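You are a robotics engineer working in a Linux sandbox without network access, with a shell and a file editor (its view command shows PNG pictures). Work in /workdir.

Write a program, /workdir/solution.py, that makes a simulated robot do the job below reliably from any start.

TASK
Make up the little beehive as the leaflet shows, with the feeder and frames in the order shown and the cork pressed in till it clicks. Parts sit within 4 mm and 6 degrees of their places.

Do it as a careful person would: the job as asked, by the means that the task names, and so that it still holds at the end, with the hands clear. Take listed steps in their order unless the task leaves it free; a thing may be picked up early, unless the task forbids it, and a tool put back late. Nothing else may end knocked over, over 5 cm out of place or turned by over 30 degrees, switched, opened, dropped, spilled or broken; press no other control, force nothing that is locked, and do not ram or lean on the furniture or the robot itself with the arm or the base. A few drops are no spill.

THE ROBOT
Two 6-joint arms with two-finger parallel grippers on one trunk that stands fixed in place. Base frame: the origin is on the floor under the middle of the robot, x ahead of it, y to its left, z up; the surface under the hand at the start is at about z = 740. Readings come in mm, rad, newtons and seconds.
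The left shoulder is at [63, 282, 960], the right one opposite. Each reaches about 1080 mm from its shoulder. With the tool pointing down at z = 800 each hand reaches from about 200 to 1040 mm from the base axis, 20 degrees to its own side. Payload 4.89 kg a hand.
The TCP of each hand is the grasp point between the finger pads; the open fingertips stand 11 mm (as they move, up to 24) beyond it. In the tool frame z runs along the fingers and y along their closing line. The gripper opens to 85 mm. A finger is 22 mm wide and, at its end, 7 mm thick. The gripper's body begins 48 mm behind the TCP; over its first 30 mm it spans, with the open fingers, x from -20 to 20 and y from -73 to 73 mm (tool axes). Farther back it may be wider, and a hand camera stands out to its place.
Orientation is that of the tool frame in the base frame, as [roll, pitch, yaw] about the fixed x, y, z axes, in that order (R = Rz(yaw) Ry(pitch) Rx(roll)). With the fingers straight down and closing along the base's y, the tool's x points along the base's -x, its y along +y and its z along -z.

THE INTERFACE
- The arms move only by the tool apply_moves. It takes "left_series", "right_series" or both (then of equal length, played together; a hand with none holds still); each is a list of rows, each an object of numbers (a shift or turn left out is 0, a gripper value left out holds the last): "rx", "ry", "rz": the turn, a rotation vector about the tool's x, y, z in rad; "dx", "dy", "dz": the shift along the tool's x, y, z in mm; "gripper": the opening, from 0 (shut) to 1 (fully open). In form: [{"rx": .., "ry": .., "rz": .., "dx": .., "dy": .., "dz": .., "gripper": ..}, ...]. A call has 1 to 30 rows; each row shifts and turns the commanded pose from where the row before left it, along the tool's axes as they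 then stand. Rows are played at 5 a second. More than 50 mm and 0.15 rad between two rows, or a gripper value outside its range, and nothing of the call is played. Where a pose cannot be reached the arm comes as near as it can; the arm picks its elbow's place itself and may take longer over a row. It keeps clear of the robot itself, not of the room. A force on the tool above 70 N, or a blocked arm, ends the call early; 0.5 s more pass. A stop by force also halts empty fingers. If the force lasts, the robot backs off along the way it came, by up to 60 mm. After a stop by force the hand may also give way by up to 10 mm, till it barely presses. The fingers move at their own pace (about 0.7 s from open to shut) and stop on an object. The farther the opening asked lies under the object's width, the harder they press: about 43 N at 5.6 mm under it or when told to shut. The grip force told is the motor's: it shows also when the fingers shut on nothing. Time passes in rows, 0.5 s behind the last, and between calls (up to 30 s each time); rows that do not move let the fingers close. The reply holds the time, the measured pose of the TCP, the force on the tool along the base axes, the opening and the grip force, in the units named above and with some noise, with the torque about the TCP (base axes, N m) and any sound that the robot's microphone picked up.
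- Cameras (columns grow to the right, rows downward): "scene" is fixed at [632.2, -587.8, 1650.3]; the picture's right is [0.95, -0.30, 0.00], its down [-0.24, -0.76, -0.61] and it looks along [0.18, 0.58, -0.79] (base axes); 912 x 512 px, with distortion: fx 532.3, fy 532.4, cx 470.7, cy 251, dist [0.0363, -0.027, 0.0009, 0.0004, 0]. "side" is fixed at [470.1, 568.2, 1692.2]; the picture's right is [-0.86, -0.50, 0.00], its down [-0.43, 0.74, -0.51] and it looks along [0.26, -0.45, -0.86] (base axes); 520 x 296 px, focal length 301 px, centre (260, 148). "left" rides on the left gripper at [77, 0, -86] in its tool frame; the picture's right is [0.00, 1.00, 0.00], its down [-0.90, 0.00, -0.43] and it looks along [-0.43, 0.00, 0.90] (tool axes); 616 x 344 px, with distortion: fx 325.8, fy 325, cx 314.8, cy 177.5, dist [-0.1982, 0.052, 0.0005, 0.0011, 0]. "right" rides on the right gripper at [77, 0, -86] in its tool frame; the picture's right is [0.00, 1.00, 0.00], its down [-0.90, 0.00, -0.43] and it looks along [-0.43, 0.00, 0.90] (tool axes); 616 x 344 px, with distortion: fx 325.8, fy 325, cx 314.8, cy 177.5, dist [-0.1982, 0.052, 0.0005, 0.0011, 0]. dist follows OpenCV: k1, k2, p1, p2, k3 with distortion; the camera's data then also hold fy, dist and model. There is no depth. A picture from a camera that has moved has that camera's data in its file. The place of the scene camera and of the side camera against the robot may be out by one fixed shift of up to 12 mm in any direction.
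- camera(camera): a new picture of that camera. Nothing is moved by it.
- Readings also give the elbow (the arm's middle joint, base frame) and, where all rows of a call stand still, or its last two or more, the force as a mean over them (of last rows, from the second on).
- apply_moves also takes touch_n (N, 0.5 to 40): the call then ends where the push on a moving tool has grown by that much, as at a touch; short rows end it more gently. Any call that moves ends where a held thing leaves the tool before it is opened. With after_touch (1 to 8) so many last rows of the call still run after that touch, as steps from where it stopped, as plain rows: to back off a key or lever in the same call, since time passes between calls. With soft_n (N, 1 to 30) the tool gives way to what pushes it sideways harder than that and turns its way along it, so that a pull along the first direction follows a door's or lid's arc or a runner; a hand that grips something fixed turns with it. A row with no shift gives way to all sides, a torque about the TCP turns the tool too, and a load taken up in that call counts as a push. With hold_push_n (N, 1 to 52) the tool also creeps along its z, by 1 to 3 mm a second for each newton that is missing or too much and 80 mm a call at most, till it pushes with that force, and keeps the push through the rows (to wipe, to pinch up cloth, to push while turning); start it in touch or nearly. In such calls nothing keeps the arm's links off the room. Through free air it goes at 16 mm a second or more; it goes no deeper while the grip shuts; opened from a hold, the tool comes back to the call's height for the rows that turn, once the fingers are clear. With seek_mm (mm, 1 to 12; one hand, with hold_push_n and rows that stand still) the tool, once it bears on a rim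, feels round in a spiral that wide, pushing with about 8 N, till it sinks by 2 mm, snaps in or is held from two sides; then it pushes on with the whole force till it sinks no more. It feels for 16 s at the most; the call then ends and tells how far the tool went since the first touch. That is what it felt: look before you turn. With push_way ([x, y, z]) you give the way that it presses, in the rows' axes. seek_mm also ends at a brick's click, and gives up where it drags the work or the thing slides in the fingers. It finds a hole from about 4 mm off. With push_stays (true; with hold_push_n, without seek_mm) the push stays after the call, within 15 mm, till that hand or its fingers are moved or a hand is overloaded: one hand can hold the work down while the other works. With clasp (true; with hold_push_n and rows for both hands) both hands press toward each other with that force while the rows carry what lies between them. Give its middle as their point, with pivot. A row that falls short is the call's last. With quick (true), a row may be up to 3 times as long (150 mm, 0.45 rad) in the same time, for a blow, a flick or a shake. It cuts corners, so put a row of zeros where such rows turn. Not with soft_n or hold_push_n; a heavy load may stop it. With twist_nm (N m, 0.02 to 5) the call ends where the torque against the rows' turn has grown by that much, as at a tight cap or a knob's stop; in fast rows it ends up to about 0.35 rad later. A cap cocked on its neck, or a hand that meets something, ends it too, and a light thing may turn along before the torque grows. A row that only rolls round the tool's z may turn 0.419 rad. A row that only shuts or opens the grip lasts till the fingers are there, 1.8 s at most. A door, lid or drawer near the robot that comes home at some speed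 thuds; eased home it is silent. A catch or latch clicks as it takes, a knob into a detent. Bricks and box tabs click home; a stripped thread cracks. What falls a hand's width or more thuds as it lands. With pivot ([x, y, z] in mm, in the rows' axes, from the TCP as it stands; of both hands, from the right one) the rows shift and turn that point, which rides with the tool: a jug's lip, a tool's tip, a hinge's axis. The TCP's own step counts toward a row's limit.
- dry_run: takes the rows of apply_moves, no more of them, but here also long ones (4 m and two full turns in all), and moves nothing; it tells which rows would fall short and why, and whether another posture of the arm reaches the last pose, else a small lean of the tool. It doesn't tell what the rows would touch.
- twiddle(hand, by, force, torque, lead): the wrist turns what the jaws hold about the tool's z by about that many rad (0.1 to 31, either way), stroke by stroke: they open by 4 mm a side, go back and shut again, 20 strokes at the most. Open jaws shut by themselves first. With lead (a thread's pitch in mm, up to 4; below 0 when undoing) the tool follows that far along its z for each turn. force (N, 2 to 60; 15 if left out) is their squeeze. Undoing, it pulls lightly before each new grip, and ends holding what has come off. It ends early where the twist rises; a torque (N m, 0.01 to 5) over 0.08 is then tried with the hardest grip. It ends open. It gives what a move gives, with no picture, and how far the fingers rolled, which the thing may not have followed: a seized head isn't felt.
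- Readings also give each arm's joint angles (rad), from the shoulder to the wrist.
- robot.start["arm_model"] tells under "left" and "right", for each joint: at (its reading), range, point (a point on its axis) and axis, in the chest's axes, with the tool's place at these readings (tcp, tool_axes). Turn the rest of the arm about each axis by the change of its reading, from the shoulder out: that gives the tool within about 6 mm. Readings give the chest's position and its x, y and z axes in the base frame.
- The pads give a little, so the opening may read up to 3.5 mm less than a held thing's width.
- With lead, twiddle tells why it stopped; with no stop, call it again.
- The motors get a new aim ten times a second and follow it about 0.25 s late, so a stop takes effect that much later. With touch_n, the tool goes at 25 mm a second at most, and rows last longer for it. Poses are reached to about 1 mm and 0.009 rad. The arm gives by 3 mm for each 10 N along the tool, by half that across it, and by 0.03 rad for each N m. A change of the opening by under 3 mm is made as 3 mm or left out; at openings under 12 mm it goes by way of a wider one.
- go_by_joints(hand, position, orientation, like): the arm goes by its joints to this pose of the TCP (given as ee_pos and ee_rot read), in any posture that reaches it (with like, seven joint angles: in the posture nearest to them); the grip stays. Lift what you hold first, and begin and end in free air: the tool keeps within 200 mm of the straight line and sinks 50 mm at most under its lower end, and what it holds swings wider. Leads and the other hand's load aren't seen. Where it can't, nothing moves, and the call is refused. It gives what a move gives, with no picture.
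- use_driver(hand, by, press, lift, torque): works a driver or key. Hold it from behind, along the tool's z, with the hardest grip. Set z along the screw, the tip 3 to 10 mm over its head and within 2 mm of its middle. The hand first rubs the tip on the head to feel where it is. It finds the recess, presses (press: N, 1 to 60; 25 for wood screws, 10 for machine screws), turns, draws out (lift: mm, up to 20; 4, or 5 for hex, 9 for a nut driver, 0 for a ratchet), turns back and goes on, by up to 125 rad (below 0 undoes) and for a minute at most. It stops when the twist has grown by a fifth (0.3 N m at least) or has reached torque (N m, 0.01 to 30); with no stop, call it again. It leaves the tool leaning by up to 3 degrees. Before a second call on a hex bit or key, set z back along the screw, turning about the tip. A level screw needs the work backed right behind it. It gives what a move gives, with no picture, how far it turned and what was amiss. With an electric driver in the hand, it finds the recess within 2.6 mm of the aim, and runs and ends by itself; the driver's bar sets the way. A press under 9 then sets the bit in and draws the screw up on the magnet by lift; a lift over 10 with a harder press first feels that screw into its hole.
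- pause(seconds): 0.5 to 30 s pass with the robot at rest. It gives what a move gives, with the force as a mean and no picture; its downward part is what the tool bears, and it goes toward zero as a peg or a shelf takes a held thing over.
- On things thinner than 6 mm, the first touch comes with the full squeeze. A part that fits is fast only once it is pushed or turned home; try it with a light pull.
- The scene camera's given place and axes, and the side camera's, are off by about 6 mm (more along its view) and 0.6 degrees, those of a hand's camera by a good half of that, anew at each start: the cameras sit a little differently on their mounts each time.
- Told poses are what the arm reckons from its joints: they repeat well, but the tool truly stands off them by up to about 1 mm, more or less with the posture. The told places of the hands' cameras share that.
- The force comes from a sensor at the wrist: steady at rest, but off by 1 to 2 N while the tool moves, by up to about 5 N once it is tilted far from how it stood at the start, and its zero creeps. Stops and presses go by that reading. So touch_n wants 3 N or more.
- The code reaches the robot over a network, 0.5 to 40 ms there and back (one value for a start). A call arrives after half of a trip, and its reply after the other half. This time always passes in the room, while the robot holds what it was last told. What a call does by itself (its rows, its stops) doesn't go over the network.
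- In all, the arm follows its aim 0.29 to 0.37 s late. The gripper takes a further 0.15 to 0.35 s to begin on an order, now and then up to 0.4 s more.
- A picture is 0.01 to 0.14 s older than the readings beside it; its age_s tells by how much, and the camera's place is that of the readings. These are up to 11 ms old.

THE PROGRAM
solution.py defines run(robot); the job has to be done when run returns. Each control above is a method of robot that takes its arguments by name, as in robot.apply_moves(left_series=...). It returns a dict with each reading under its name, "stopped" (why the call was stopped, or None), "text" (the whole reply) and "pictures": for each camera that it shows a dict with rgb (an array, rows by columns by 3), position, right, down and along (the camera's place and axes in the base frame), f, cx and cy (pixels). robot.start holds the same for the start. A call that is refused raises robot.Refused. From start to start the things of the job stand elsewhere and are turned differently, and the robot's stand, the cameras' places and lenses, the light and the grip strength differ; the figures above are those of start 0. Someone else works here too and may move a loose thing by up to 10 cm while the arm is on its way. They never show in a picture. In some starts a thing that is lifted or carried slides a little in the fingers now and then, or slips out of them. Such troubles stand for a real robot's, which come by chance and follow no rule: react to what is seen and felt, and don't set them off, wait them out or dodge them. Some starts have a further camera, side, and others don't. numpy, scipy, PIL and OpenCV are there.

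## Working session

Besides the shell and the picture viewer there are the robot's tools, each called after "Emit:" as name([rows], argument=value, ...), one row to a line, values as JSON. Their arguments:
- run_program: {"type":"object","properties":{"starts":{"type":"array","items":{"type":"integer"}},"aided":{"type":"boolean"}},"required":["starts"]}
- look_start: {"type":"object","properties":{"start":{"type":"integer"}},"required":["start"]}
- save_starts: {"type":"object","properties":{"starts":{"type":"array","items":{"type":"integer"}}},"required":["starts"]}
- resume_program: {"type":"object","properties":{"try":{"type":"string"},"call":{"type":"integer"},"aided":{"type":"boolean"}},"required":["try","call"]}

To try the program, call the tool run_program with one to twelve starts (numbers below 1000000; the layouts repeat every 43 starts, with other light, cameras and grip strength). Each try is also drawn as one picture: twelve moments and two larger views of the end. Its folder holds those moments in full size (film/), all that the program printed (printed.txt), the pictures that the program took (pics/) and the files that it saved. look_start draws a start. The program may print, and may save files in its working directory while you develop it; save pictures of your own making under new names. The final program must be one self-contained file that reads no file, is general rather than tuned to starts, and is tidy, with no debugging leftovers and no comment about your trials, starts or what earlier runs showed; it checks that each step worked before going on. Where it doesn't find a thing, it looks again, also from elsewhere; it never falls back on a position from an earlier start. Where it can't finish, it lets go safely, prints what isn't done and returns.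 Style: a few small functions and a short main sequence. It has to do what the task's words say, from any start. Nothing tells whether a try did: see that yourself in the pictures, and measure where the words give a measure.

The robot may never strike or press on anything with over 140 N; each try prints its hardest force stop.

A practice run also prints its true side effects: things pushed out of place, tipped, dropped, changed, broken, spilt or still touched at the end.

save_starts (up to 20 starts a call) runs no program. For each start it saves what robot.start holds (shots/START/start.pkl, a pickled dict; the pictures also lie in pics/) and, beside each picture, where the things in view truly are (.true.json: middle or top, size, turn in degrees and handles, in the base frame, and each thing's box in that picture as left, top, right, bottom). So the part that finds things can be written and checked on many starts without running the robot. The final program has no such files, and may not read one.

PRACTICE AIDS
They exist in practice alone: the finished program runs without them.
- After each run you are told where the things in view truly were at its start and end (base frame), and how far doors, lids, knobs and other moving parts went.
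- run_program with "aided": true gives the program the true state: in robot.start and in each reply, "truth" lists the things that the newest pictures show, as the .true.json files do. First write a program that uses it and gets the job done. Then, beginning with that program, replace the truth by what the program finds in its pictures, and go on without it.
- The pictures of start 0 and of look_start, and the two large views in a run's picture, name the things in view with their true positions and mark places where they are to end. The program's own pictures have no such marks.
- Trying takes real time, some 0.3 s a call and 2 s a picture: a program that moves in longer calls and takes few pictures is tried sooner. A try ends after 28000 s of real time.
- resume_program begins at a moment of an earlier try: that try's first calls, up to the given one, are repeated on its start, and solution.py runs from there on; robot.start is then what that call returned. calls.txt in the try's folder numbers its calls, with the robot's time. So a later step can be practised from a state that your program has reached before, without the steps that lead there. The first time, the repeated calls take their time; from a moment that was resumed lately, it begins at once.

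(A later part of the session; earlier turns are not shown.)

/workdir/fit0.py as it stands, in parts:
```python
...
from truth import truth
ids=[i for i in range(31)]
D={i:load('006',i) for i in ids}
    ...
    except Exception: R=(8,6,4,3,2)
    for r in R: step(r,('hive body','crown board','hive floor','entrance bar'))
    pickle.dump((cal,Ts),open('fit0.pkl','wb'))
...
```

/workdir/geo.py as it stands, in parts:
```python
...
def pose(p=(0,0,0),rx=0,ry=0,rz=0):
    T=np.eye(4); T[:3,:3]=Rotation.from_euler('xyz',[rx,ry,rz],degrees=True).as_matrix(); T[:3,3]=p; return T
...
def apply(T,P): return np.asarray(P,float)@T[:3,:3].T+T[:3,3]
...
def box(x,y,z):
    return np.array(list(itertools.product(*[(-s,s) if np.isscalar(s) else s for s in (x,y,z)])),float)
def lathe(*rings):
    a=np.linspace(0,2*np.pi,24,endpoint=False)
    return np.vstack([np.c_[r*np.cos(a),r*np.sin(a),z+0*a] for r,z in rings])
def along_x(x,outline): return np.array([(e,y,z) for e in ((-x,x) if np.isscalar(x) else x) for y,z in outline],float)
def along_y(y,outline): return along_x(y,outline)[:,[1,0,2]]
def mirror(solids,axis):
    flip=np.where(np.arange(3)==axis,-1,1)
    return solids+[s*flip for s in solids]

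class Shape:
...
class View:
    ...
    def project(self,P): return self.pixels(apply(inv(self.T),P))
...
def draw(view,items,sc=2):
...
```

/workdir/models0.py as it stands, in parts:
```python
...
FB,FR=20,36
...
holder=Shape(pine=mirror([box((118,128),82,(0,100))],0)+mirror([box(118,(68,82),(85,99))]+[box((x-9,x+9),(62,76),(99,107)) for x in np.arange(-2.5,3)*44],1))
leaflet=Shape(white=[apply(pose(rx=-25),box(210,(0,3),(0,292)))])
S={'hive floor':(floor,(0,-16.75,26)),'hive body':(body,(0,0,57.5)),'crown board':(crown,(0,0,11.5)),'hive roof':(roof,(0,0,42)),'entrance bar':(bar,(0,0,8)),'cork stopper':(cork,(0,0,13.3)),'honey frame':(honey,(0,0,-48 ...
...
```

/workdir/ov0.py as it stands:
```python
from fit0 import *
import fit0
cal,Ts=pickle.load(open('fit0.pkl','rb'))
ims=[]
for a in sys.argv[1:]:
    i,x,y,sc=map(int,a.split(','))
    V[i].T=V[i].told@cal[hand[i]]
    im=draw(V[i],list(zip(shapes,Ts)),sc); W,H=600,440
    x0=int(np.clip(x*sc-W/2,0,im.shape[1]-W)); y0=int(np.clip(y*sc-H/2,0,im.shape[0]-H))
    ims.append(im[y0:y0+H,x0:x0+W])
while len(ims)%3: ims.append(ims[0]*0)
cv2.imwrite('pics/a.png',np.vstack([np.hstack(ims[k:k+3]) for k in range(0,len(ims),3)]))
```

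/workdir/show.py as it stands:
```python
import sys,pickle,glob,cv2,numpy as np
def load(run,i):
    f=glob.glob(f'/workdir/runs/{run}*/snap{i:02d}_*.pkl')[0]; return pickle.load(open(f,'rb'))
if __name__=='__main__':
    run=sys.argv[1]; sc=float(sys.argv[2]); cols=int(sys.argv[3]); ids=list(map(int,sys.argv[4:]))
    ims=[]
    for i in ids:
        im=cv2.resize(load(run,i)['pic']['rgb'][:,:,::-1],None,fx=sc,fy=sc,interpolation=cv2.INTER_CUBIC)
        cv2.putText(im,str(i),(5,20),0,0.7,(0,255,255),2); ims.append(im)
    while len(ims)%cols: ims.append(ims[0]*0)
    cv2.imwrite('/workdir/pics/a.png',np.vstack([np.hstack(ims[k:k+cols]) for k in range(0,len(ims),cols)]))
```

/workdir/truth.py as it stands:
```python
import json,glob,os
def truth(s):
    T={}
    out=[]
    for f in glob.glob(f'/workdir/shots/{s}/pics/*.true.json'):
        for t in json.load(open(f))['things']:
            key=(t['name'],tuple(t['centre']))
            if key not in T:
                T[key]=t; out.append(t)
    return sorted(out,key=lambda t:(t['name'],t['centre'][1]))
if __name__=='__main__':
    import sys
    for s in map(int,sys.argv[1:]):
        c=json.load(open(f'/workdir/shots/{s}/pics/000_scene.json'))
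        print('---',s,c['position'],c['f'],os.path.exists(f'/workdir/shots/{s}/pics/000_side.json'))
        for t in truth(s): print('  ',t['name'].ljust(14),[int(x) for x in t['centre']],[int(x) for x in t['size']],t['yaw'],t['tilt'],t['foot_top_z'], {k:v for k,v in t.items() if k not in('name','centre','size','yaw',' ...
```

```bash
cd /workdir; grep -v '^right to.*err \[[-0 .0-9]*\] 0\.[0-9]* m.*F \[-\?0\.., -\?0\.., -\?0\..\]' runs/007*/printed.txt | sed 's/\.0\b//g; s/, /,/g; s/  */ /g' | cut -c1-420 | head -150 | grep -v '^left_\|^right_\|^chest' | cut -c1-260
```

```text
left to [ 450. 500. 1100.] err [ 0. -0.1 0. ] 0.15 m346 F [0.1,-0.1,-0.4] T [0.02,0.03,0.01] o 85.3 t 1.7 
right to [ 700. -120. 780.] err [-1.5 -1.3 13.3] 2.46 m219 F [-12.5,-4.2,29.6] T [-1.48,-0.2,-0.56] o 86.8 t 3.8 
STOP stopped in row 1 (right hand): the force on the tool changed by as much as was asked; the commanded pose now lies on the row's line,as far along as the tool got
right to [ 700. -120. 740.] err [-0.7 -1.3 52.2] 4.06 m222 F [-0.6,0.7,3.3] T [-0.06,0.03,-0.03] o 86.1 t 4.8 
rest [-1.3,0.3,3.5] [-0.07,-0.02,-0.04] [699.1,-121,792.8] [-3.089,0.016,3.122]
grip 60.3 0 [-0.1,-0.2,-0.8]
STOP stopped in row 1 (right hand): the force on the tool changed by as much as was asked; the commanded pose now lies on the row's line,as far along as the tool got
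right to [ 700. -120. 740.] err [ 0.7 0.4 30.4] 0.33 m222 F [-1,0.4,0.2] T [-0.04,-0.09,-0.01] o 60.3 t 9.9 
rest [-0.4,0.3,0.3] [-0.01,-0.03,0.01] [700.7,-119.8,770.7] [3.135,0,-3.14]
grip 30.4 0 [0.2,-0.5,-0.9]
STOP stopped in row 1 (right hand): the force on the tool changed by as much as was asked; the commanded pose now lies on the row's line,as far along as the tool got
right to [ 700. -120. 740.] err [-0.4 0.1 23.6] 0.3 m222 F [-0.3,-1.3,1.4] T [0.1,-0.01,0.03] o 30.4 t 15.3 
rest [0.1,-1,0] [0.13,0.01,0.01] [699.6,-119.9,763.6] [3.142,-0.005,-3.14]
grip 0 28.1 [0.1,-0.5,-0.2]
STOP stopped in row 1 (right hand): the force on the tool changed by as much as was asked; the commanded pose now lies on the row's line,as far along as the tool got
rest [0.1,-0.4,0.8] [0.04,0.04,0.03] [700,-120.4,764.1] [3.14,0.005,-3.14]
t: 22.2
grip 14 38.4 [-0.1,-0.5,-0.1]
right to [844. 34. 887.] err [-0.6 0.1 0. ] 0.21 m3 F [-0.2,-0.2,-1.7] T [0,-0.03,-0.03] o 14 t 30.9 
rest [-0.1,-0.3,-1.6] [0.03,-0.02,-0.02] [843.2,34,887.1] [-3.137,0,-1.627]
STOP stopped in row 1 (right hand): the force on the tool changed by as much as was asked; the commanded pose now lies on the row's line,as far along as the tool got
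right to [491. -2. 785.] err [ 0.4 0.6 16.1] 0.41 m327 F [0.5,-0.4,-1] T [0.02,0.07,0.01] o 14 t 37.5 
rest [-0.3,0.3,-0.5] [-0.06,-0.03,0] [491.9,-1.6,801.6] [-3.137,0,-1.487]
grip 30.4 0 [-0.2,-0.1,-0.4]
[('hive floor',[550,2,766],-85,0,[740,792]),('entrance bar',[492,-2,780],95,5,[764,795])]
left to [477. 349. 946.] err [-0.5 -0.1 0.2] 0.27 m439 F [0,0.2,-0.1] T [-0.03,0,0.01] o 45.2 t 47.9 
rest [0.4,0.4,-0.1] [-0.06,0.05,0.01] [476.6,349.7,946.4] [-3.138,-0.004,1.555]
left to [477. 349. 846.] err [ 0.9 -0.1 0.3] 0.4 m489 F [0.2,0.1,0.2] T [-0.02,0.02,0.01] o 45.2 t 50.7 
grip 14 37.2 [0.9,-0.2,0.6]
left to [477. 349. 921.] err [-0.3 -0.2 -0.7] 0.53 m453 F [0,-0.1,-5.3] T [0.03,0.32,0] o 14 t 54 
rest [0.1,-0.2,-5.3] [0.03,0.34,-0.01] [476.9,349.3,920.4] [-3.134,0.002,1.548]
[('hive body',[551,347,871],-91,1,[812,929])]
left to [490. -2. 921.] err [1.3 0.4 0.6] 0.66 m288 F [0.3,0,-4.8] T [-0.02,0.42,0.01] o 14 t 58.8 
rest [0,0.4,-4.9] [-0.08,0.38,0.01] [491.6,-1.9,921.6] [3.131,0.003,1.651]
[('hive body',[566,4,873],-85,0,[815,930])]
STOP stopped in row 1 (left hand): the force on the tool changed by as much as was asked; the commanded pose now lies on the row's line,as far along as the tool got
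left to [490. -2. 877.] err [ 1.2 -0.3 18. ] 0.38 m303 F [-0.1,-0.5,-3.5] T [-0.04,0.29,-0.02] o 14 t 62.4 
rest [0.7,-0.3,-3.8] [0.05,0.35,-0.01] [490.6,-1.9,894.9] [3.136,-0.002,1.658]
grip 35.6 0 [0.2,-0.1,-0.1]
left to [490. -2. 985.] err [ 0.1 -0.4 0.3] 0.38 m260 F [0.4,-0.3,-0.6] T [0.04,0.03,-0.02] o 35.6 t 67.6 
[('hive floor',[550,2,766],-85,0,[740,792]),('entrance bar',[492,-1,780],95,4,[764,795]),('hive body',[565,6,846],-85,4,[780,912])]
left to [754. 259. 986.] err [ 1. -0.3 -2.4] 0.31 m160 F [0.6,-0.6,-0.6] T [0.08,0.03,-0.01] o 35.6 t 70.6 
left to [754. 259. 861.] err [-0.9 -0.4 -0.3] 0.26 m200 F [0.2,-0.2,0.2] T [0.03,0.01,0.03] o 35.6 t 71.8 
grip 20 37.7 [0.2,-0.4,0.2]
left to [ 754. 259. 1026.] err [0.2 0.1 0.8] 0.26 m143 F [0.3,0.2,-1.4] T [-0.03,0.05,-0.01] o 20 t 74.8 
rest [0.3,-0.1,-1.3] [0.01,0.06,-0.01] [753.9,259.1,1026.7] [3.14,-0.003,3.067]
left to [ 600. 150. 1030.] err [ 0.7 0.3 -0.3] 0.48 m237 F [0.7,0,-0.8] T [0,0.11,-0.01] o 20 t 78 
right to [600. -30. 990.] err [-0.6 0.3 0.5] 0.1 m357 F [-0.9,-0.7,1.3] T [-0.14,-0.21,0.02] o 30.4 t 82.1 
right to [ 480. 0. 1000.] err [-0.1 -0.9 -0.2] 0.21 m508 F [-0.2,-1.5,1.5] T [-0.04,-0.05,0.23] o 30.4 t 84.6 
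left to [ 560. 80. 1026.] err [-0.5 -0.4 0.4] 0.26 m238 F [0.2,0,-1.2] T [-0.02,0.05,0.02] o 20 t 89.1 
left to [560. 80. 922.] err [ 0.3 -0.2 -0.3] 0.37 m286 F [0.1,-0.3,-0.4] T [0.04,0.06,0] o 20 t 91 
STOP stopped in row 1 (left hand): the force on the tool changed by as much as was asked; the commanded pose now lies on the row's line,as far along as the tool got
left to [560. 80. 894.] err [ 0.3 -0.3 23.9] 0.32 m297 F [0.3,-0.1,-0.8] T [0.02,0.07,0.01] o 20 t 92.1 
rest [0.3,-0.2,-0.9] [0.03,0.04,-0.01] [560.1,79.6,917.7] [-3.14,-0.005,-3.056]
grip 27.6 0.1 [0.7,-1,-0.3]
left to [ 560. 80. 1026.] err [-0.8 -0. -0.5] 0.26 m238 F [0.6,-0.1,-0.8] T [0.02,0.09,0] o 28.1 t 96.2 
left to [751. 215. 986.] err [ 0.8 -0.8 0. ] 0.32 m152 F [0.1,-0.6,-0.5] T [0.08,0.01,0] o 33.5 t 98.3 
left to [751. 215. 861.] err [-0.7 0.4 -0.5] 0.37 m192 F [0.6,-0.3,0] T [0.05,0.08,0.02] o 33.5 t 99.6 
grip 20 37.4 [0.3,-0.2,-0.3]
left to [ 751. 215. 1026.] err [ 0.1 -0.6 0. ] 0.18 m135 F [0,-0.4,-1.6] T [0.06,0,0.01] o 20 t 102.3 
rest [0.2,-0.6,-1.8] [0.07,0.04,0] [750.7,214.6,1026.8] [-3.142,0,3.067]
left to [ 566. 4. 1026.] err [-0.4 -0.5 -0.7] 0.13 m194 F [0,0,-1.3] T [-0.01,0.01,0] o 20 t 106 
left to [566. 4. 922.] err [ 0.8 0.9 -0.7] 0.13 m238 F [0.3,-0.3,-0.7] T [0.02,0.05,0] o 20 t 107.8 
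STOP stopped in row 1 (left hand): the force on the tool changed by as much as was asked; the commanded pose now lies on the row's line,as far along as the tool got
left to [566. 4. 894.] err [ 0. 0.1 18.4] 0.3 m248 F [0.6,-0.1,0.4] T [0.07,-0.03,0.01] o 20 t 109.3 
rest [0.1,-0.2,-0.6] [0.01,0.05,0.03] [566.3,4.7,912.3] [3.14,-0.002,-3.054]
grip 28.1 0.1 [0.1,-0.3,-0.1]
left to [ 566. 4. 1026.] err [-0.3 0.2 -0.7] 0.26 m194 F [0.3,-0.7,-0.8] T [0.11,0.03,0] o 28.1 t 113.3 
left to [763. 391. 986.] err [ 2.5 -0.7 1.9] 0.5 m168 F [0.3,-0.5,-0.3] T [0.08,0.02,0.01] o 34.1 t 116 
left to [763. 391. 861.] err [-0.4 -0.4 -0.5] 0.27 m209 F [0.4,-0.1,0.2] T [0.02,0.06,0.02] o 34.1 t 117.3 
grip 20 37.8 [0.5,-0.3,0.1]
left to [ 763. 391. 1026.] err [-0.5 0. -0.1] 0.29 m150 F [0.1,-0.5,-1.6] T [0.08,0.02,0] o 20 t 120.3 
rest [0.3,-0.4,-2.1] [0.06,0.05,0] [762.8,390.7,1026] [3.138,-0.003,3.07]
left to [ 569. -34. 1026.] err [0.8 0.2 1.4] 0.45 m169 F [0.4,-0.1,-1.6] T [0.02,0.07,0.01] o 20 t 124.7 
left to [569. -34. 922.] err [0.1 0.2 0.1] 0.28 m212 F [0.4,-0.6,-0.8] T [0.11,0.03,0.03] o 20 t 126.9 
STOP stopped in row 1 (left hand): the force on the tool changed by as much as was asked; the commanded pose now lies on the row's line,as far along as the tool got
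left to [569. -34. 894.] err [-0.6 -0.4 16.2] 0.4 m221 F [-0.6,-1.7,1.1] T [0.03,0.07,0.08] o 20 t 128.4 
rest [-0.5,-1.1,-0.1] [0.03,0.05,0.08] [568.7,-33.9,909.7] [-3.141,-0.009,-3.058]
grip 28.1 0 [-0.2,-0.4,-0.3]
left to [ 569. -34. 1026.] err [-0.7 -0.1 -0.1] 0.25 m169 F [0,-0.3,-1.1] T [0.04,0.01,-0.01] o 28.1 t 132.4 
left to [757. 303. 986.] err [ 0.5 -1.2 1. ] 0.31 m165 F [0.2,0,-0.7] T [0,0.03,0] o 34.1 t 135.9 
left to [757. 303. 861.] err [0.5 0.5 0. ] 0.21 m206 F [-0.2,-0.1,0.1] T [0,-0.04,0.02] o 34.1 t 138.1 
grip 20 38.1 [-0.6,0.2,-0.1]
left to [ 757. 303. 1026.] err [-0.5 0.6 -0.5] 0.24 m148 F [0,-0.4,-2.9] T [0.06,0,0] o 20 t 140.8 
rest [0.2,-0.3,-2.4] [0.06,0.03,0.01] [756.5,303.4,1025.6] [-3.142,-0.002,3.073]
left to [ 600. 150. 1030.] err [-0.7 0.6 -1.4] 0.12 m237 F [0.2,-0.6,-2.3] T [0.08,0.04,0] o 20 t 144 
right to [600. -30. 990.] err [ 0.2 -0.8 0. ] 0.1 m357 F [-1.5,-1.1,2.1] T [-0.22,-0.22,-0.07] o 30.4 t 148.2 
right to [ 480. 0. 1000.] err [ 0. -0.4 -0.4] 0.19 m508 F [0,-1.2,1.7] T [-0.06,0.01,0.22] o 30.4 t 150.7 
left to [ 563. 42. 1026.] err [-0.1 -0.3 0.3] 0.12 m216 F [-0.1,0.2,-1.9] T [-0.03,-0.01,0.03] o 20 t 155.3 
left to [563. 42. 922.] err [ 0.2 -0.2 -0.4] 0.39 m263 F [0.2,0,-1.8] T [0.01,0,0.02] o 20 t 157.3 
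STOP stopped in row 1 (left hand): the force on the tool changed by as much as was asked; the commanded pose now lies on the row's line,as far along as the tool got
left to [563. 42. 894.] err [ 1.2 -0.2 21.5] 0.6 m273 F [0,-0.4,-2.1] T [0.06,-0.01,0.02] o 20 t 158.7 
rest [1.9,-1.3,-1] [0.09,-0.05,0.09] [563.5,42.3,914.9] [-3.14,0.005,-3.061]
grip 28.1 0 [0.5,-0.3,-0.5]
left to [ 563. 42. 1026.] err [-0.6 0.1 0.8] 0.28 m216 F [0,-0.3,-0.5] T [0.04,0.02,0.01] o 28.1 t 162.7 
left to [760. 347. 986.] err [-0.6 0.8 -1.9] 0.49 m168 F [0.2,-0.6,-0.1] T [0.09,0.01,0] o 34.1 t 165.2 
left to [760. 347. 861.] err [ 0.3 -0.6 0.1] 0.21 m209 F [0.1,-0.2,0.3] T [0.01,0,0.02] o 34.1 t 166.5 
grip 20 37.3 [-0.2,0.2,0.9]
left to [ 760. 347. 1026.] err [-0. -0.5 0.3] 0.37 m150 F [0.1,-0.2,-2.7] T [0.02,0.02,-0.01] o 20 t 169.3 
rest [0.2,-0.2,-2.6] [0.02,0.04,-0.01] [760,346.2,1026.2] [3.138,0.007,3.068]
left to [ 572. -72. 1026.] err [-0.8 -0.1 1.3] 0.27 m144 F [0.3,0.2,-2.2] T [-0.03,0.05,0] o 20 t 173.7 
left to [572. -72. 922.] err [ 0.1 -0.5 0.4] 0.46 m185 F [0.1,-0.3,-1.3] T [0.02,0,0.03] o 20 t 175.6 
STOP stopped in row 1 (left hand): the force on the tool changed by as much as was asked; the commanded pose now lies on the row's line,as far along as the tool got
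left to [572. -72. 894.] err [ 0. -0.2 14.3] 0.27 m194 F [0,-1.1,-0.9] T [-0.01,0.04,0.09] o 20 t 177.2 
rest [0,-0.1,-0.5] [0.01,0,0.05] [572.3,-71.9,907.6] [-3.138,-0.003,-3.058]
grip 28.1 0 [-0.1,-0.9,-0.3]
left to [ 572. -72. 1026.] err [-0.8 0.1 0.1] 0.21 m144 F [0,-0.4,-0.6] T [0.06,0.01,-0.01] o 28.1 t 181.2 
[('hive body',[565,6,846],-85,4,[780,911]),('frame feeder',[559,81,858],-85,4,[810,906]),('honey frame',[572,-70,846],-85,4,[797,895]),('brood frame',[568,-32,849],-85,4,[800,898]),('brood frame',[565,6,852],-85,4,[803,901]),('honey frame',[561,43,854],-85,4,[
left to [ 450. 500. 1100.] err [ 0.1 -0.6 2.9] 0.35 m346 F [-0.1,-1,-0.3] T [0.13,-0.03,0] o 28.1 t 184.9 
grip 43.9 38.2 [-0.2,-0.2,0.2]
right to [ 524. -309. 950.] err [-0.4 0.1 -0.1] 0.15 m390 F [0.1,-0.7,-2.7] T [0.07,0.05,0.01] o 43.9 t 192 
rest [0.2,-0.6,-2.6] [0.06,0.04,0.01] [523.8,-308.5,949.8] [3.14,0,2.918]
[('crown board',[524,-309,932],77,0,[920,943])]
right to [566. 4. 948.] err [ 0.7 0.1 -0.7] 0.51 m223 F [0.4,-1,-2.4] T [0.14,0.06,-0.01] o 43.9 t 195.8 
STOP stopped in row 1 (right hand): the force on the tool changed by as much as was asked; the commanded pose now lies on the row's line,as far along as the tool got
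right to [566. 4. 916.] err [ 1.2 0.2 21.7] 0.43 m235 F [0.6,-0.2,-1.4] T [0.12,0.14,0] o 43.9 t 197.3 
rest [0.3,-0.1,-2.2] [0,0.05,-0.01] [567.4,4.2,937.4] [-3.136,0.002,-3.061]
grip 60.3 0 [0.3,-0.6,-0.4]
right to [ 566. 4. 1024.] err [-0.5 -0.8 -0.1] 0.43 m190 F [-0.1,-0.5,-1.1] T [0.06,-0.01,-0.01] o 60.3 t 201.2 
[('crown board',[569,3,912],95,3,[895,930])]
grip 31.7 37.9 [-0.2,-0.7,-0.2]
rest [-0.1,-0.3,-1] [0.01,-0.01,-0.01] [779.7,-7.3,978.4] [-3.14,0.002,-3.138]
STOP stopped in row 1 (right hand): the force on the tool changed by as much as was asked; the commanded pose now lies on the row's line,as far along as the tool got
rest [-0.4,-0.3,-0.9] [0.16,-0.08,0.02] [566.3,4,950.8] [3.136,-0.002,3.136]
[('cork stopper',[568,4,926],-52,2,[912,940])]
15 t: 217.4 | left_ee_pos: [450.2,499.3,1103.1] | left_ee_rot: [3.135,-0.002,3.14] | left_ft_force: [-0.1,-0.3,-0.3] | left_mean force: [-0.01,-0.26,-0.32] | left_torque: [0.04,0,0.01] | left_opening: 28.1 | left_finger_force: 0 | left_joint angles: [-0.539,-0
[('cork stopper',[568,4,925],-52,3,[911,939])]
25 t: 219.7 | left_ee_pos: [449.8,499.2,1103.3] | left_ee_rot: [3.135,-0.002,3.14] | left_ft_force: [0.1,-0.3,-0.3] | left_mean force: [-0.01,-0.25,-0.31] | left_torque: [0.04,0.03,0.01] | left_opening: 28.1 | left_finger_force: 0.1 | left_joint angles: [-0.53
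[('cork stopper',[568,4,925],-52,3,[911,939])]
35 t: 222.1 | left_ee_pos: [449.7,499.1,1103.4] | left_ee_rot: [3.135,-0.002,3.14] | left_ft_force: [0,-0.3,-0.4] | left_mean force: [-0.03,-0.26,-0.33] | left_torque: [0.04,0.01,0.01] | left_opening: 28.1 | left_finger_force: 0.1 | left_joint angles: [-0.539,
```

```bash
cd /workdir; grep -n -i 'click\|sound\|heard\|thud' runs/007*/printed.txt | sed 's/left_ee.*right_elbow//' | cut -c1-400; python3 show.py 007 1 3 1 3 6 8 9 10 11 16 17 22 24 26
```

```text
(no output)
```

View /workdir/pics/a.png

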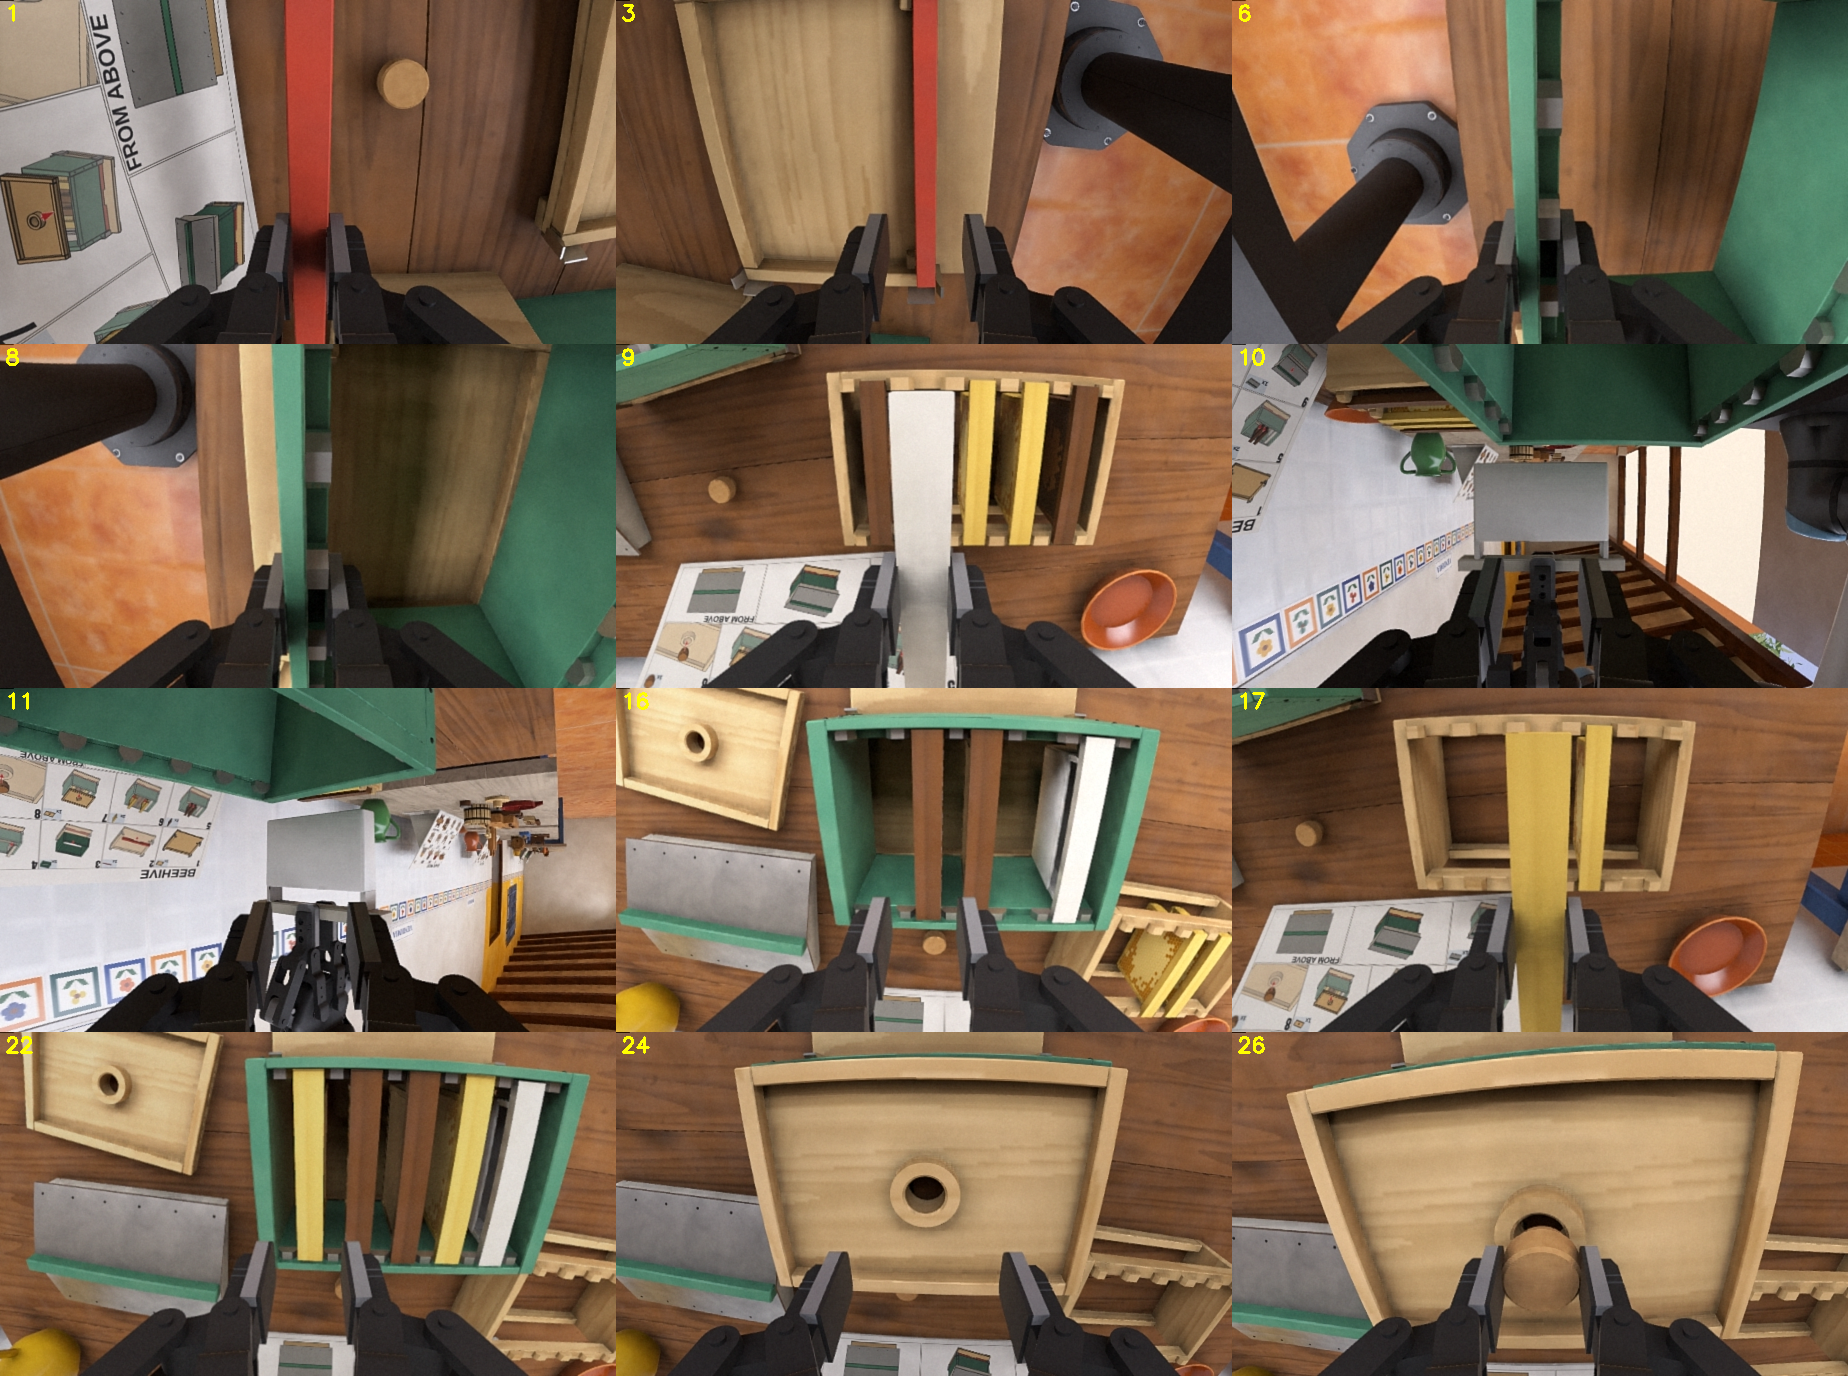

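```bash
cd /workdir
python3 - <<'E'
import re
s=open('models0.py').read()
a=s.index('FB,FR'); b=s.index('leaflet=Shape')
s=s[:a]+'''FB,FR=23,39
floor=Shape(pine=[box(117,(-122,82),(13,FB)),box(103,(68,82),(FB,FR))]+mirror([box((103,117),82,(FB,FR)),box((91,103),(-67,-60),(FB,FB+12)),box((101,117),(-122,82),(0,13))],0),
  steel=mirror([along_y(y,[(118,15),(120,15),(120,42),(118,42)]) for y in((-82,-60),(60,82))]+[along_y(y,[(118,42),(120,42),(123.8,52),(122,52)]) for y in((-82,-60),(60,82))]+mirror([along_x((104,118),[(83,23),(85,23),(85,42),(83,42)]),along_x((104,118),[(83,42),(85,42),(88.8,52),(87,52)])],1),0))
body=Shape(green=mirror([box((105,117),82,(0,114.5))],0)+mirror([box(105,(69,82),(0,101)),box(105,(76,82),(101,114.5))],1),
  steel=mirror([along_y((69,76),[(x-7,101),(x+7,101),(x+7,107),(x+3.5,112),(x-3.5,112),(x-7,107)]) for x in np.arange(-2.5,3)*38],1))
crown=Shape(pine=[box(117,82,(0,6)),lathe((22,6),(22,23))]+mirror([box((105,117),82,(6,20))],0)+mirror([box(105,(70,82),(6,20))],1))
roof=Shape(grey=[along_x(126,[(-93,0),(93,0),(93,33),(0,62),(-93,33)])]+mirror([along_x(134,[(0,62),(0,66),(100,34.5),(99,31)])],1),green=[box(134,9,(62,84))])
bar=Shape(red=[box(102,7,(6,15.5))]+mirror([box((25,102),7,(0,6))],0))
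cork=Shape(cork=[lathe((10,0),(12,14)),lathe((16,14),(16,26.5))])
def frame(c): return Shape(**{c:[box(10,74,(-10,0))]+mirror([box(9,(56,63),(-97,-10))],1)+[box(8,56,(-97,-90)),box(5,56,(-90,-10))]})
honey=frame('yellow'); brood=frame('brown')
feeder=Shape(white=[box(10,74,(-10,0)),box(11,62,(-95,-26))]+mirror([box(9.5,(56,62),(-26,-10))],1))
holder=Shape(pine=mirror([box((118,128),82,(0,99))],0)+mirror([box(118,(66,82),(83,99))]+[along_y((63,76),[(x-10,99),(x+10,99),(x+10,103),(x+7,107),(x-7,107),(x-10,103)]) for x in np.arange(-2.5,3)*44],1))
'''+s[b:]
open('models0.py','w').write(s)
E
python3 fit0.py >/dev/null; python3 fit0.py > /dev/null; python3 fit0.py 'hive floor' 'hive body' 'hive roof' 'frame holder' | sed 's/\.0\b//g; s/, /,/g; s/  */ /g' | awk '$(NF-2)>=30 || NF>12 || NF<3' | cut -c1-600
cat > ov1.py <<'E'
from fit0 import *
cal,Ts=pickle.load(open('fit0.pkl','rb'))
ims=[]
for i,sh in ((10,feeder),(11,feeder),(18,honey),(19,honey)):
    d=load('007',i); v=View(d['pic']); v.T=v.told@cal[0]
    T=np.eye(4); T[:3,:3]=Rotation.from_euler('xyz',d['read']['left_ee_rot']).as_matrix(); T[:3,3]=d['read']['left_ee_pos']
    T=T@pose((0,0,12),rx=180,rz=90)
    im=draw(v,[(sh,T)],4); c=(v.project(apply(T,[0,0,-40]))*4).astype(int)
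    ims.append(im[c[1]-280:c[1]+280,c[0]-400:c[0]+400])
cv2.imwrite('pics/a.png',np.vstack([np.hstack(ims[:2]),np.hstack(ims[2:])]))
E
python3 ov1.py
```

```text
brood frame [751.8 214.5 799.3] -94.2; brood frame [763.7 390. 800.4] -94.2; cork stopper [779.2 -6.9 753.3] -45.7; crown board [ 524.3 -308.7 751.5] 77.1; entrance bar [843.6 33.9 748. ] 86.8; frame feeder [754.1 258.8 801.2] -94.1; frame holder [756.6 302.8 793.5] -94.2; hive body [552.8 348.6 797.5] -91.1; hive floor [549. 2.7 766. ] -85.4; hive roof [ 746.6 -309.1 782. ] -89.5; honey frame [756.5 302.7 800.4] -94.2; honey frame [761.3 346.3 799.8] -94.2; hive floor
 ((-117,-122,13),(117,-122,13)) [0. 0.2 0.2] 49 / 51
 ((-117,-122,23),(117,-122,23)) [ 0. -0.1 0. ] 305 / 347
 ((-117,82,13),(117,82,13)) [-0. -0.1 0.1] 43 / 45
 ((-103,68,39),(103,68,39)) [-0. 0.1 0.1] 244 / 353
 ((-103,82,39),(103,82,39)) [-0. -0.5 1.1] 257 / 361
 ((91,-67,35),(103,-67,35)) [ 0. 0.2 -1.4] 31 / 46
 ((91,-60,35),(103,-60,35)) [-0. 0.2 -0.9] 31 / 47
 ((103,-82,39),(103,82,39)) [ 0.2 -0. 0.3] 372 / 500
 ((104,-88.8,52),(118,-88.8,52)) [0. 0. 0.2] 31 / 43
 ((117,-122,0),(117,82,0)) [ 0. -0. 1.3] 147 / 199
 ((117,-122,23),(117,82,23)) [ 0.2 -0. 0.1] 63 / 81
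 ((117,-82,39),(117,82,39)) [ 0.1 -0. 0.6] 309 / 435
 ((122,-82,52),(122,-60,52)) [-0.5 -0. 0.3] 34 / 63
 ((123.8,-82,52),(123.8,-60,52)) [-0. -0. 0.3] 50 / 64
 ((123.8,60,52),(123.8,82,52)) [0.1 0. 0.4] 37 / 50
hive body
 ((-105,69,0),(105,69,0)) [-0. -0.8 0.6] 200 / 497
 ((-105,69,101),(105,69,101)) [-0. -0.5 0.5] 103 / 277
 ((-105,76,114.5),(105,76,114.5)) [-0. -1.1 -0. ] 226 / 492
 ((-105,82,0),(105,82,0)) [-0. 1.2 -0.4] 47 / 53
 ((-105,82,114.5),(105,82,114.5)) [-0. -0.3 0.5] 226 / 461
 ((105,-82,0),(105,82,0)) [-0.4 -0. -0.2] 115 / 340
 ((105,-82,114.5),(105,82,114.5)) [-0.2 0. -1.7] 96 / 284
 ((117,-82,114.5),(117,82,114.5)) [ 1.3 0. -1.1] 152 / 311
 ((117,82,0),(117,82,114.5)) [ 1.8 -1.8 0. ] 32 / 47
hive roof
 ((-134,9,84),(134,9,84)) [-0. 0.1 -1.2] 348 / 568
 ((-134,99,31),(134,99,31)) [-0. 0.9 1.3] 137 / 156
 ((-134,100,34.5),(134,100,34.5)) [0. 0.3 2.1] 465 / 718
 ((-126,93,0),(126,93,0)) [-0. 0.4 0.6] 149 / 162
 ((126,-93,0),(126,93,0)) [ 3.6 -0. 2. ] 51 / 122
 ((134,0,62),(134,99,31)) [1. 0.6 1.8] 40 / 97
 ((134,0,66),(134,100,34.5)) [-0. 0.5 1.4] 92 / 381
frame holder
 ((-118,66,83),(118,66,83)) [-0. 0.1 -2.8] 65 / 211
 ((-118,82,83),(118,82,83)) [-0. -0.2 -3.2] 91 / 204
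 ((-118,82,99),(118,82,99)) [-0. -0.4 -0.8] 244 / 615
 ((15,63,107),(15,76,107)) [-0.5 -0. -0.6] 61 / 108
 ((15,63,107),(29,63,107)) [0. 1.9 0.6] 35 / 108
 ((15,76,107),(29,76,107)) [0. 0. 0.2] 39 / 107
 ((29,63,107),(29,76,107)) [ 0.6 -0. -0.8] 59 / 104
 ((59,63,107),(59,76,107)) [-0.5 0. -0.6] 53 / 102
 ((59,63,107),(73,63,107)) [-0. 1.6 -0.1] 33 / 101
 ((59,76,107),(73,76,107)) [0. 0.1 0.3] 34 / 100
 ((73,63,107),(73,76,107)) [ 0.7 -0. -0.6] 57 / 104
 ((76,63,103),(76,76,103)) [ 0.6 -0. -0.6] 36 / 84
 ((103,63,107),(103,76,107)) [-0.1 -0. -1.1] 44 / 68
 ((118,-82,99),(118,82,99)) [-2.1 -0. -1.8] 190 / 302
 ((128,-82,99),(128,82,99)) [-0.3 -0. -1.7] 280 / 401
 ((128,82,0),(128,82,99)) [-0.3 -1.4 -0. ] 73 / 130
```

View /workdir/pics/a.png

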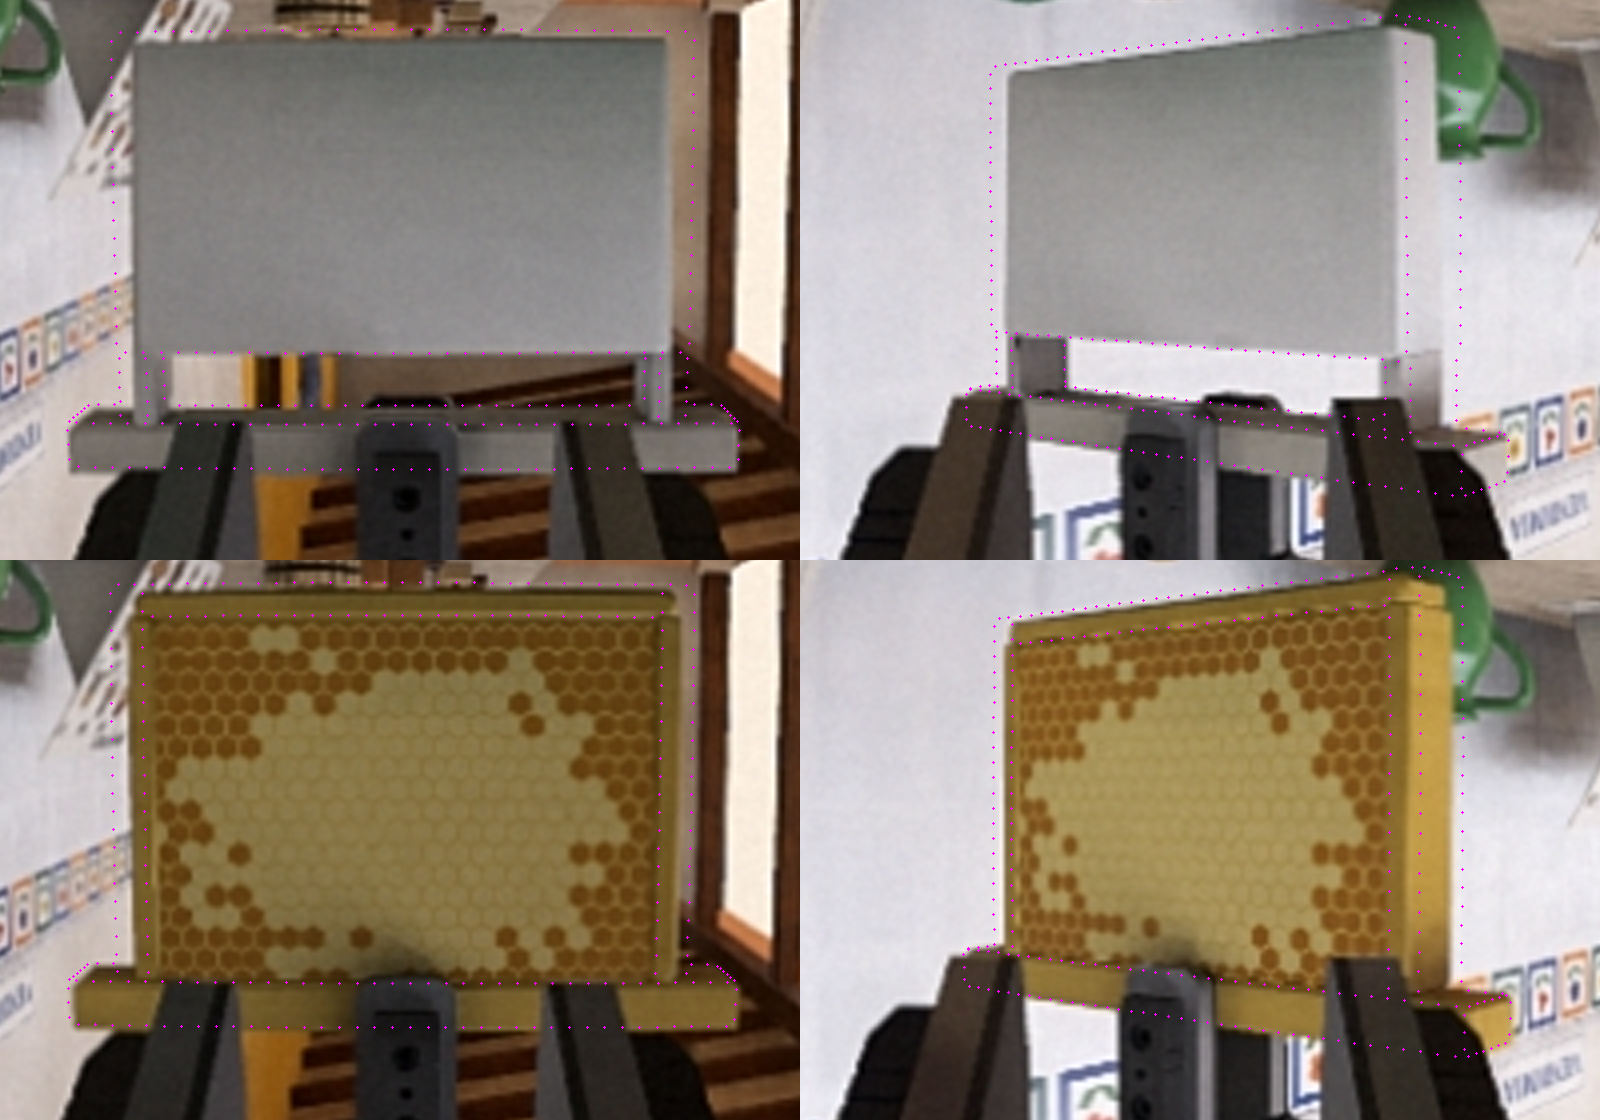

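```bash
cd /workdir; python3 - <<'E'
s=open('models0.py').read()
a=s.index('roof=Shape'); b=s.index('leaflet=Shape')
s=s[:a]+'''roof=Shape(grey=[along_x(128,[(-93,0),(93,0),(93,34.5),(0,64),(-93,34.5)])]+mirror([along_x(134,[(0,64),(0,67.5),(100,36),(100,32.5)])],1),green=[box(134,9,(64,83.5))])
bar=Shape(red=[box(102,7,(6,15.5))]+mirror([box((25,102),7,(0,6))],0))
cork=Shape(cork=[lathe((10,0),(12,14)),lathe((16,14),(16,26.5))])
def frame(c): return Shape(**{c:[box(10,74,(-10,0)),box(9,60,(-96,-10))]})
honey=frame('yellow'); brood=frame('brown')
feeder=Shape(white=[box(10,74,(-10,0)),box(11,57.5,(-94.5,-26))]+mirror([box(10,(53,57.5),(-26,-10))],1))
holder=Shape(pine=mirror([box((116,128),82,(0,98))],0)+mirror([box(116,(66,82),(80,98))]+[along_y((65,76),[(x-10,98),(x+10,98),(x+10,103),(x+7.5,106.5),(x-7.5,106.5),(x-10,103)]) for x in np.arange(-2.5,3)*44],1))
'''+s[b:]
s=s.replace("box(105,(69,82),(0,101)),box(105,(76,82),(101,114.5))","box(105,(68,82),(0,101)),box(105,(75,82),(101,114.5))").replace("along_y((69,76)","along_y((68,75)")
open('models0.py','w').write(s)
s=open('fit0.py').read()
s=s.replace("range(31)]","range(32)]").replace("('hive body','crown board','hive floor','entrance bar')","('frame holder','crown board','hive floor','entrance bar','honey frame','frame feeder')")
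open('fit0.py','w').write(s)
E
python3 fit0.py >/dev/null; python3 fit0.py >/dev/null; python3 fit0.py 'hive body' 'hive roof' | sed 's/\.0\b//g; s/, /,/g; s/  */ /g' | awk '$(NF-2)>=20 || NF>12 || NF<3 || NR<4' | cut -c1-600;  python3 ov0.py 20,200,60,6 21,190,230,6 24,270,140,6 25,160,130,6 23,310,130,6 22,420,60,6
```

```text
3 0.53 18924 [[1.76,-1.17,-1.15,-0.27,0.18,-0.19],[3.07,0.72,-5.88,-0.06,-0.06,-0.04]]
2 0.44 15626 [[1.76,-1.17,-1.15,-0.27,0.18,-0.19],[3.1,0.74,-5.9,-0.05,-0.06,-0.04]]
2 0.44 15628 [[1.76,-1.17,-1.16,-0.27,0.18,-0.19],[3.12,0.75,-5.91,-0.05,-0.07,-0.04]]
brood frame [750.8 215.5 800.2] -94.3; brood frame [763.9 391.3 800.7] -94.3; cork stopper [779.2 -6.9 753.3] -45.5; crown board [ 524.3 -308.6 751.5] 77.1; entrance bar [843.6 33.9 748. ] 86.8; frame feeder [754. 259.2 801.5] -94.3; frame holder [757. 303.5 793.5] -94.3; hive body [553. 348.4 797.5] -91.1; hive floor [549.1 2.7 766. ] -85.4; hive roof [ 746.7 -308. 782. ] -89.5; honey frame [757.2 303.5 800.9] -94.2; honey frame [760.5 347.5 800.9] -94.3; hive body
 ((-105,68,0),(105,68,0)) [-0. -0.1 1.1] 394 / 497
 ((-105,68,101),(105,68,101)) [-0. 0.6 0.5] 138 / 278
 ((-105,75,114.5),(105,75,114.5)) [0. 0.1 0. ] 352 / 504
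 ((-105,82,0),(105,82,0)) [ 0. -0.2 0. ] 48 / 53
 ((-105,82,114.5),(105,82,114.5)) [ 0. -0.1 0.7] 301 / 463
 ((53.5,68,112),(60.5,68,112)) [-0. -0.4 -1.5] 27 / 42
 ((105,-82,0),(105,82,0)) [-0.8 -0. -1.7] 161 / 324
 ((105,-82,114.5),(105,82,114.5)) [-1.3 0. -0.2] 123 / 284
 ((105,82,114.5),(117,82,114.5)) [ 0. -0.4 0.2] 33 / 47
 ((117,-82,114.5),(117,82,114.5)) [ 0.5 0. -0.1] 173 / 310
 ((117,82,0),(117,82,114.5)) [ 0.1 -1. -0. ] 40 / 50
hive roof
 ((-134,9,83.5),(134,9,83.5)) [-0. 0.1 -0.8] 391 / 566
 ((-134,100,32.5),(134,100,32.5)) [-0. -0.2 -0.8] 160 / 187
 ((-134,100,36),(134,100,36)) [0. 0.3 0.6] 585 / 718
 ((-128,93,0),(128,93,0)) [-0. 0.6 0.6] 155 / 166
 ((128,-93,0),(128,93,0)) [0. 0. 0.1] 120 / 136
 ((128,93,0),(128,93,34.5)) [ 0.3 0. -0. ] 38 / 57
 ((134,0,64),(134,100,32.5)) [0.1 0. 0. ] 76 / 100
 ((134,0,67.5),(134,100,36)) [0.3 0.2 0.5] 280 / 382
```

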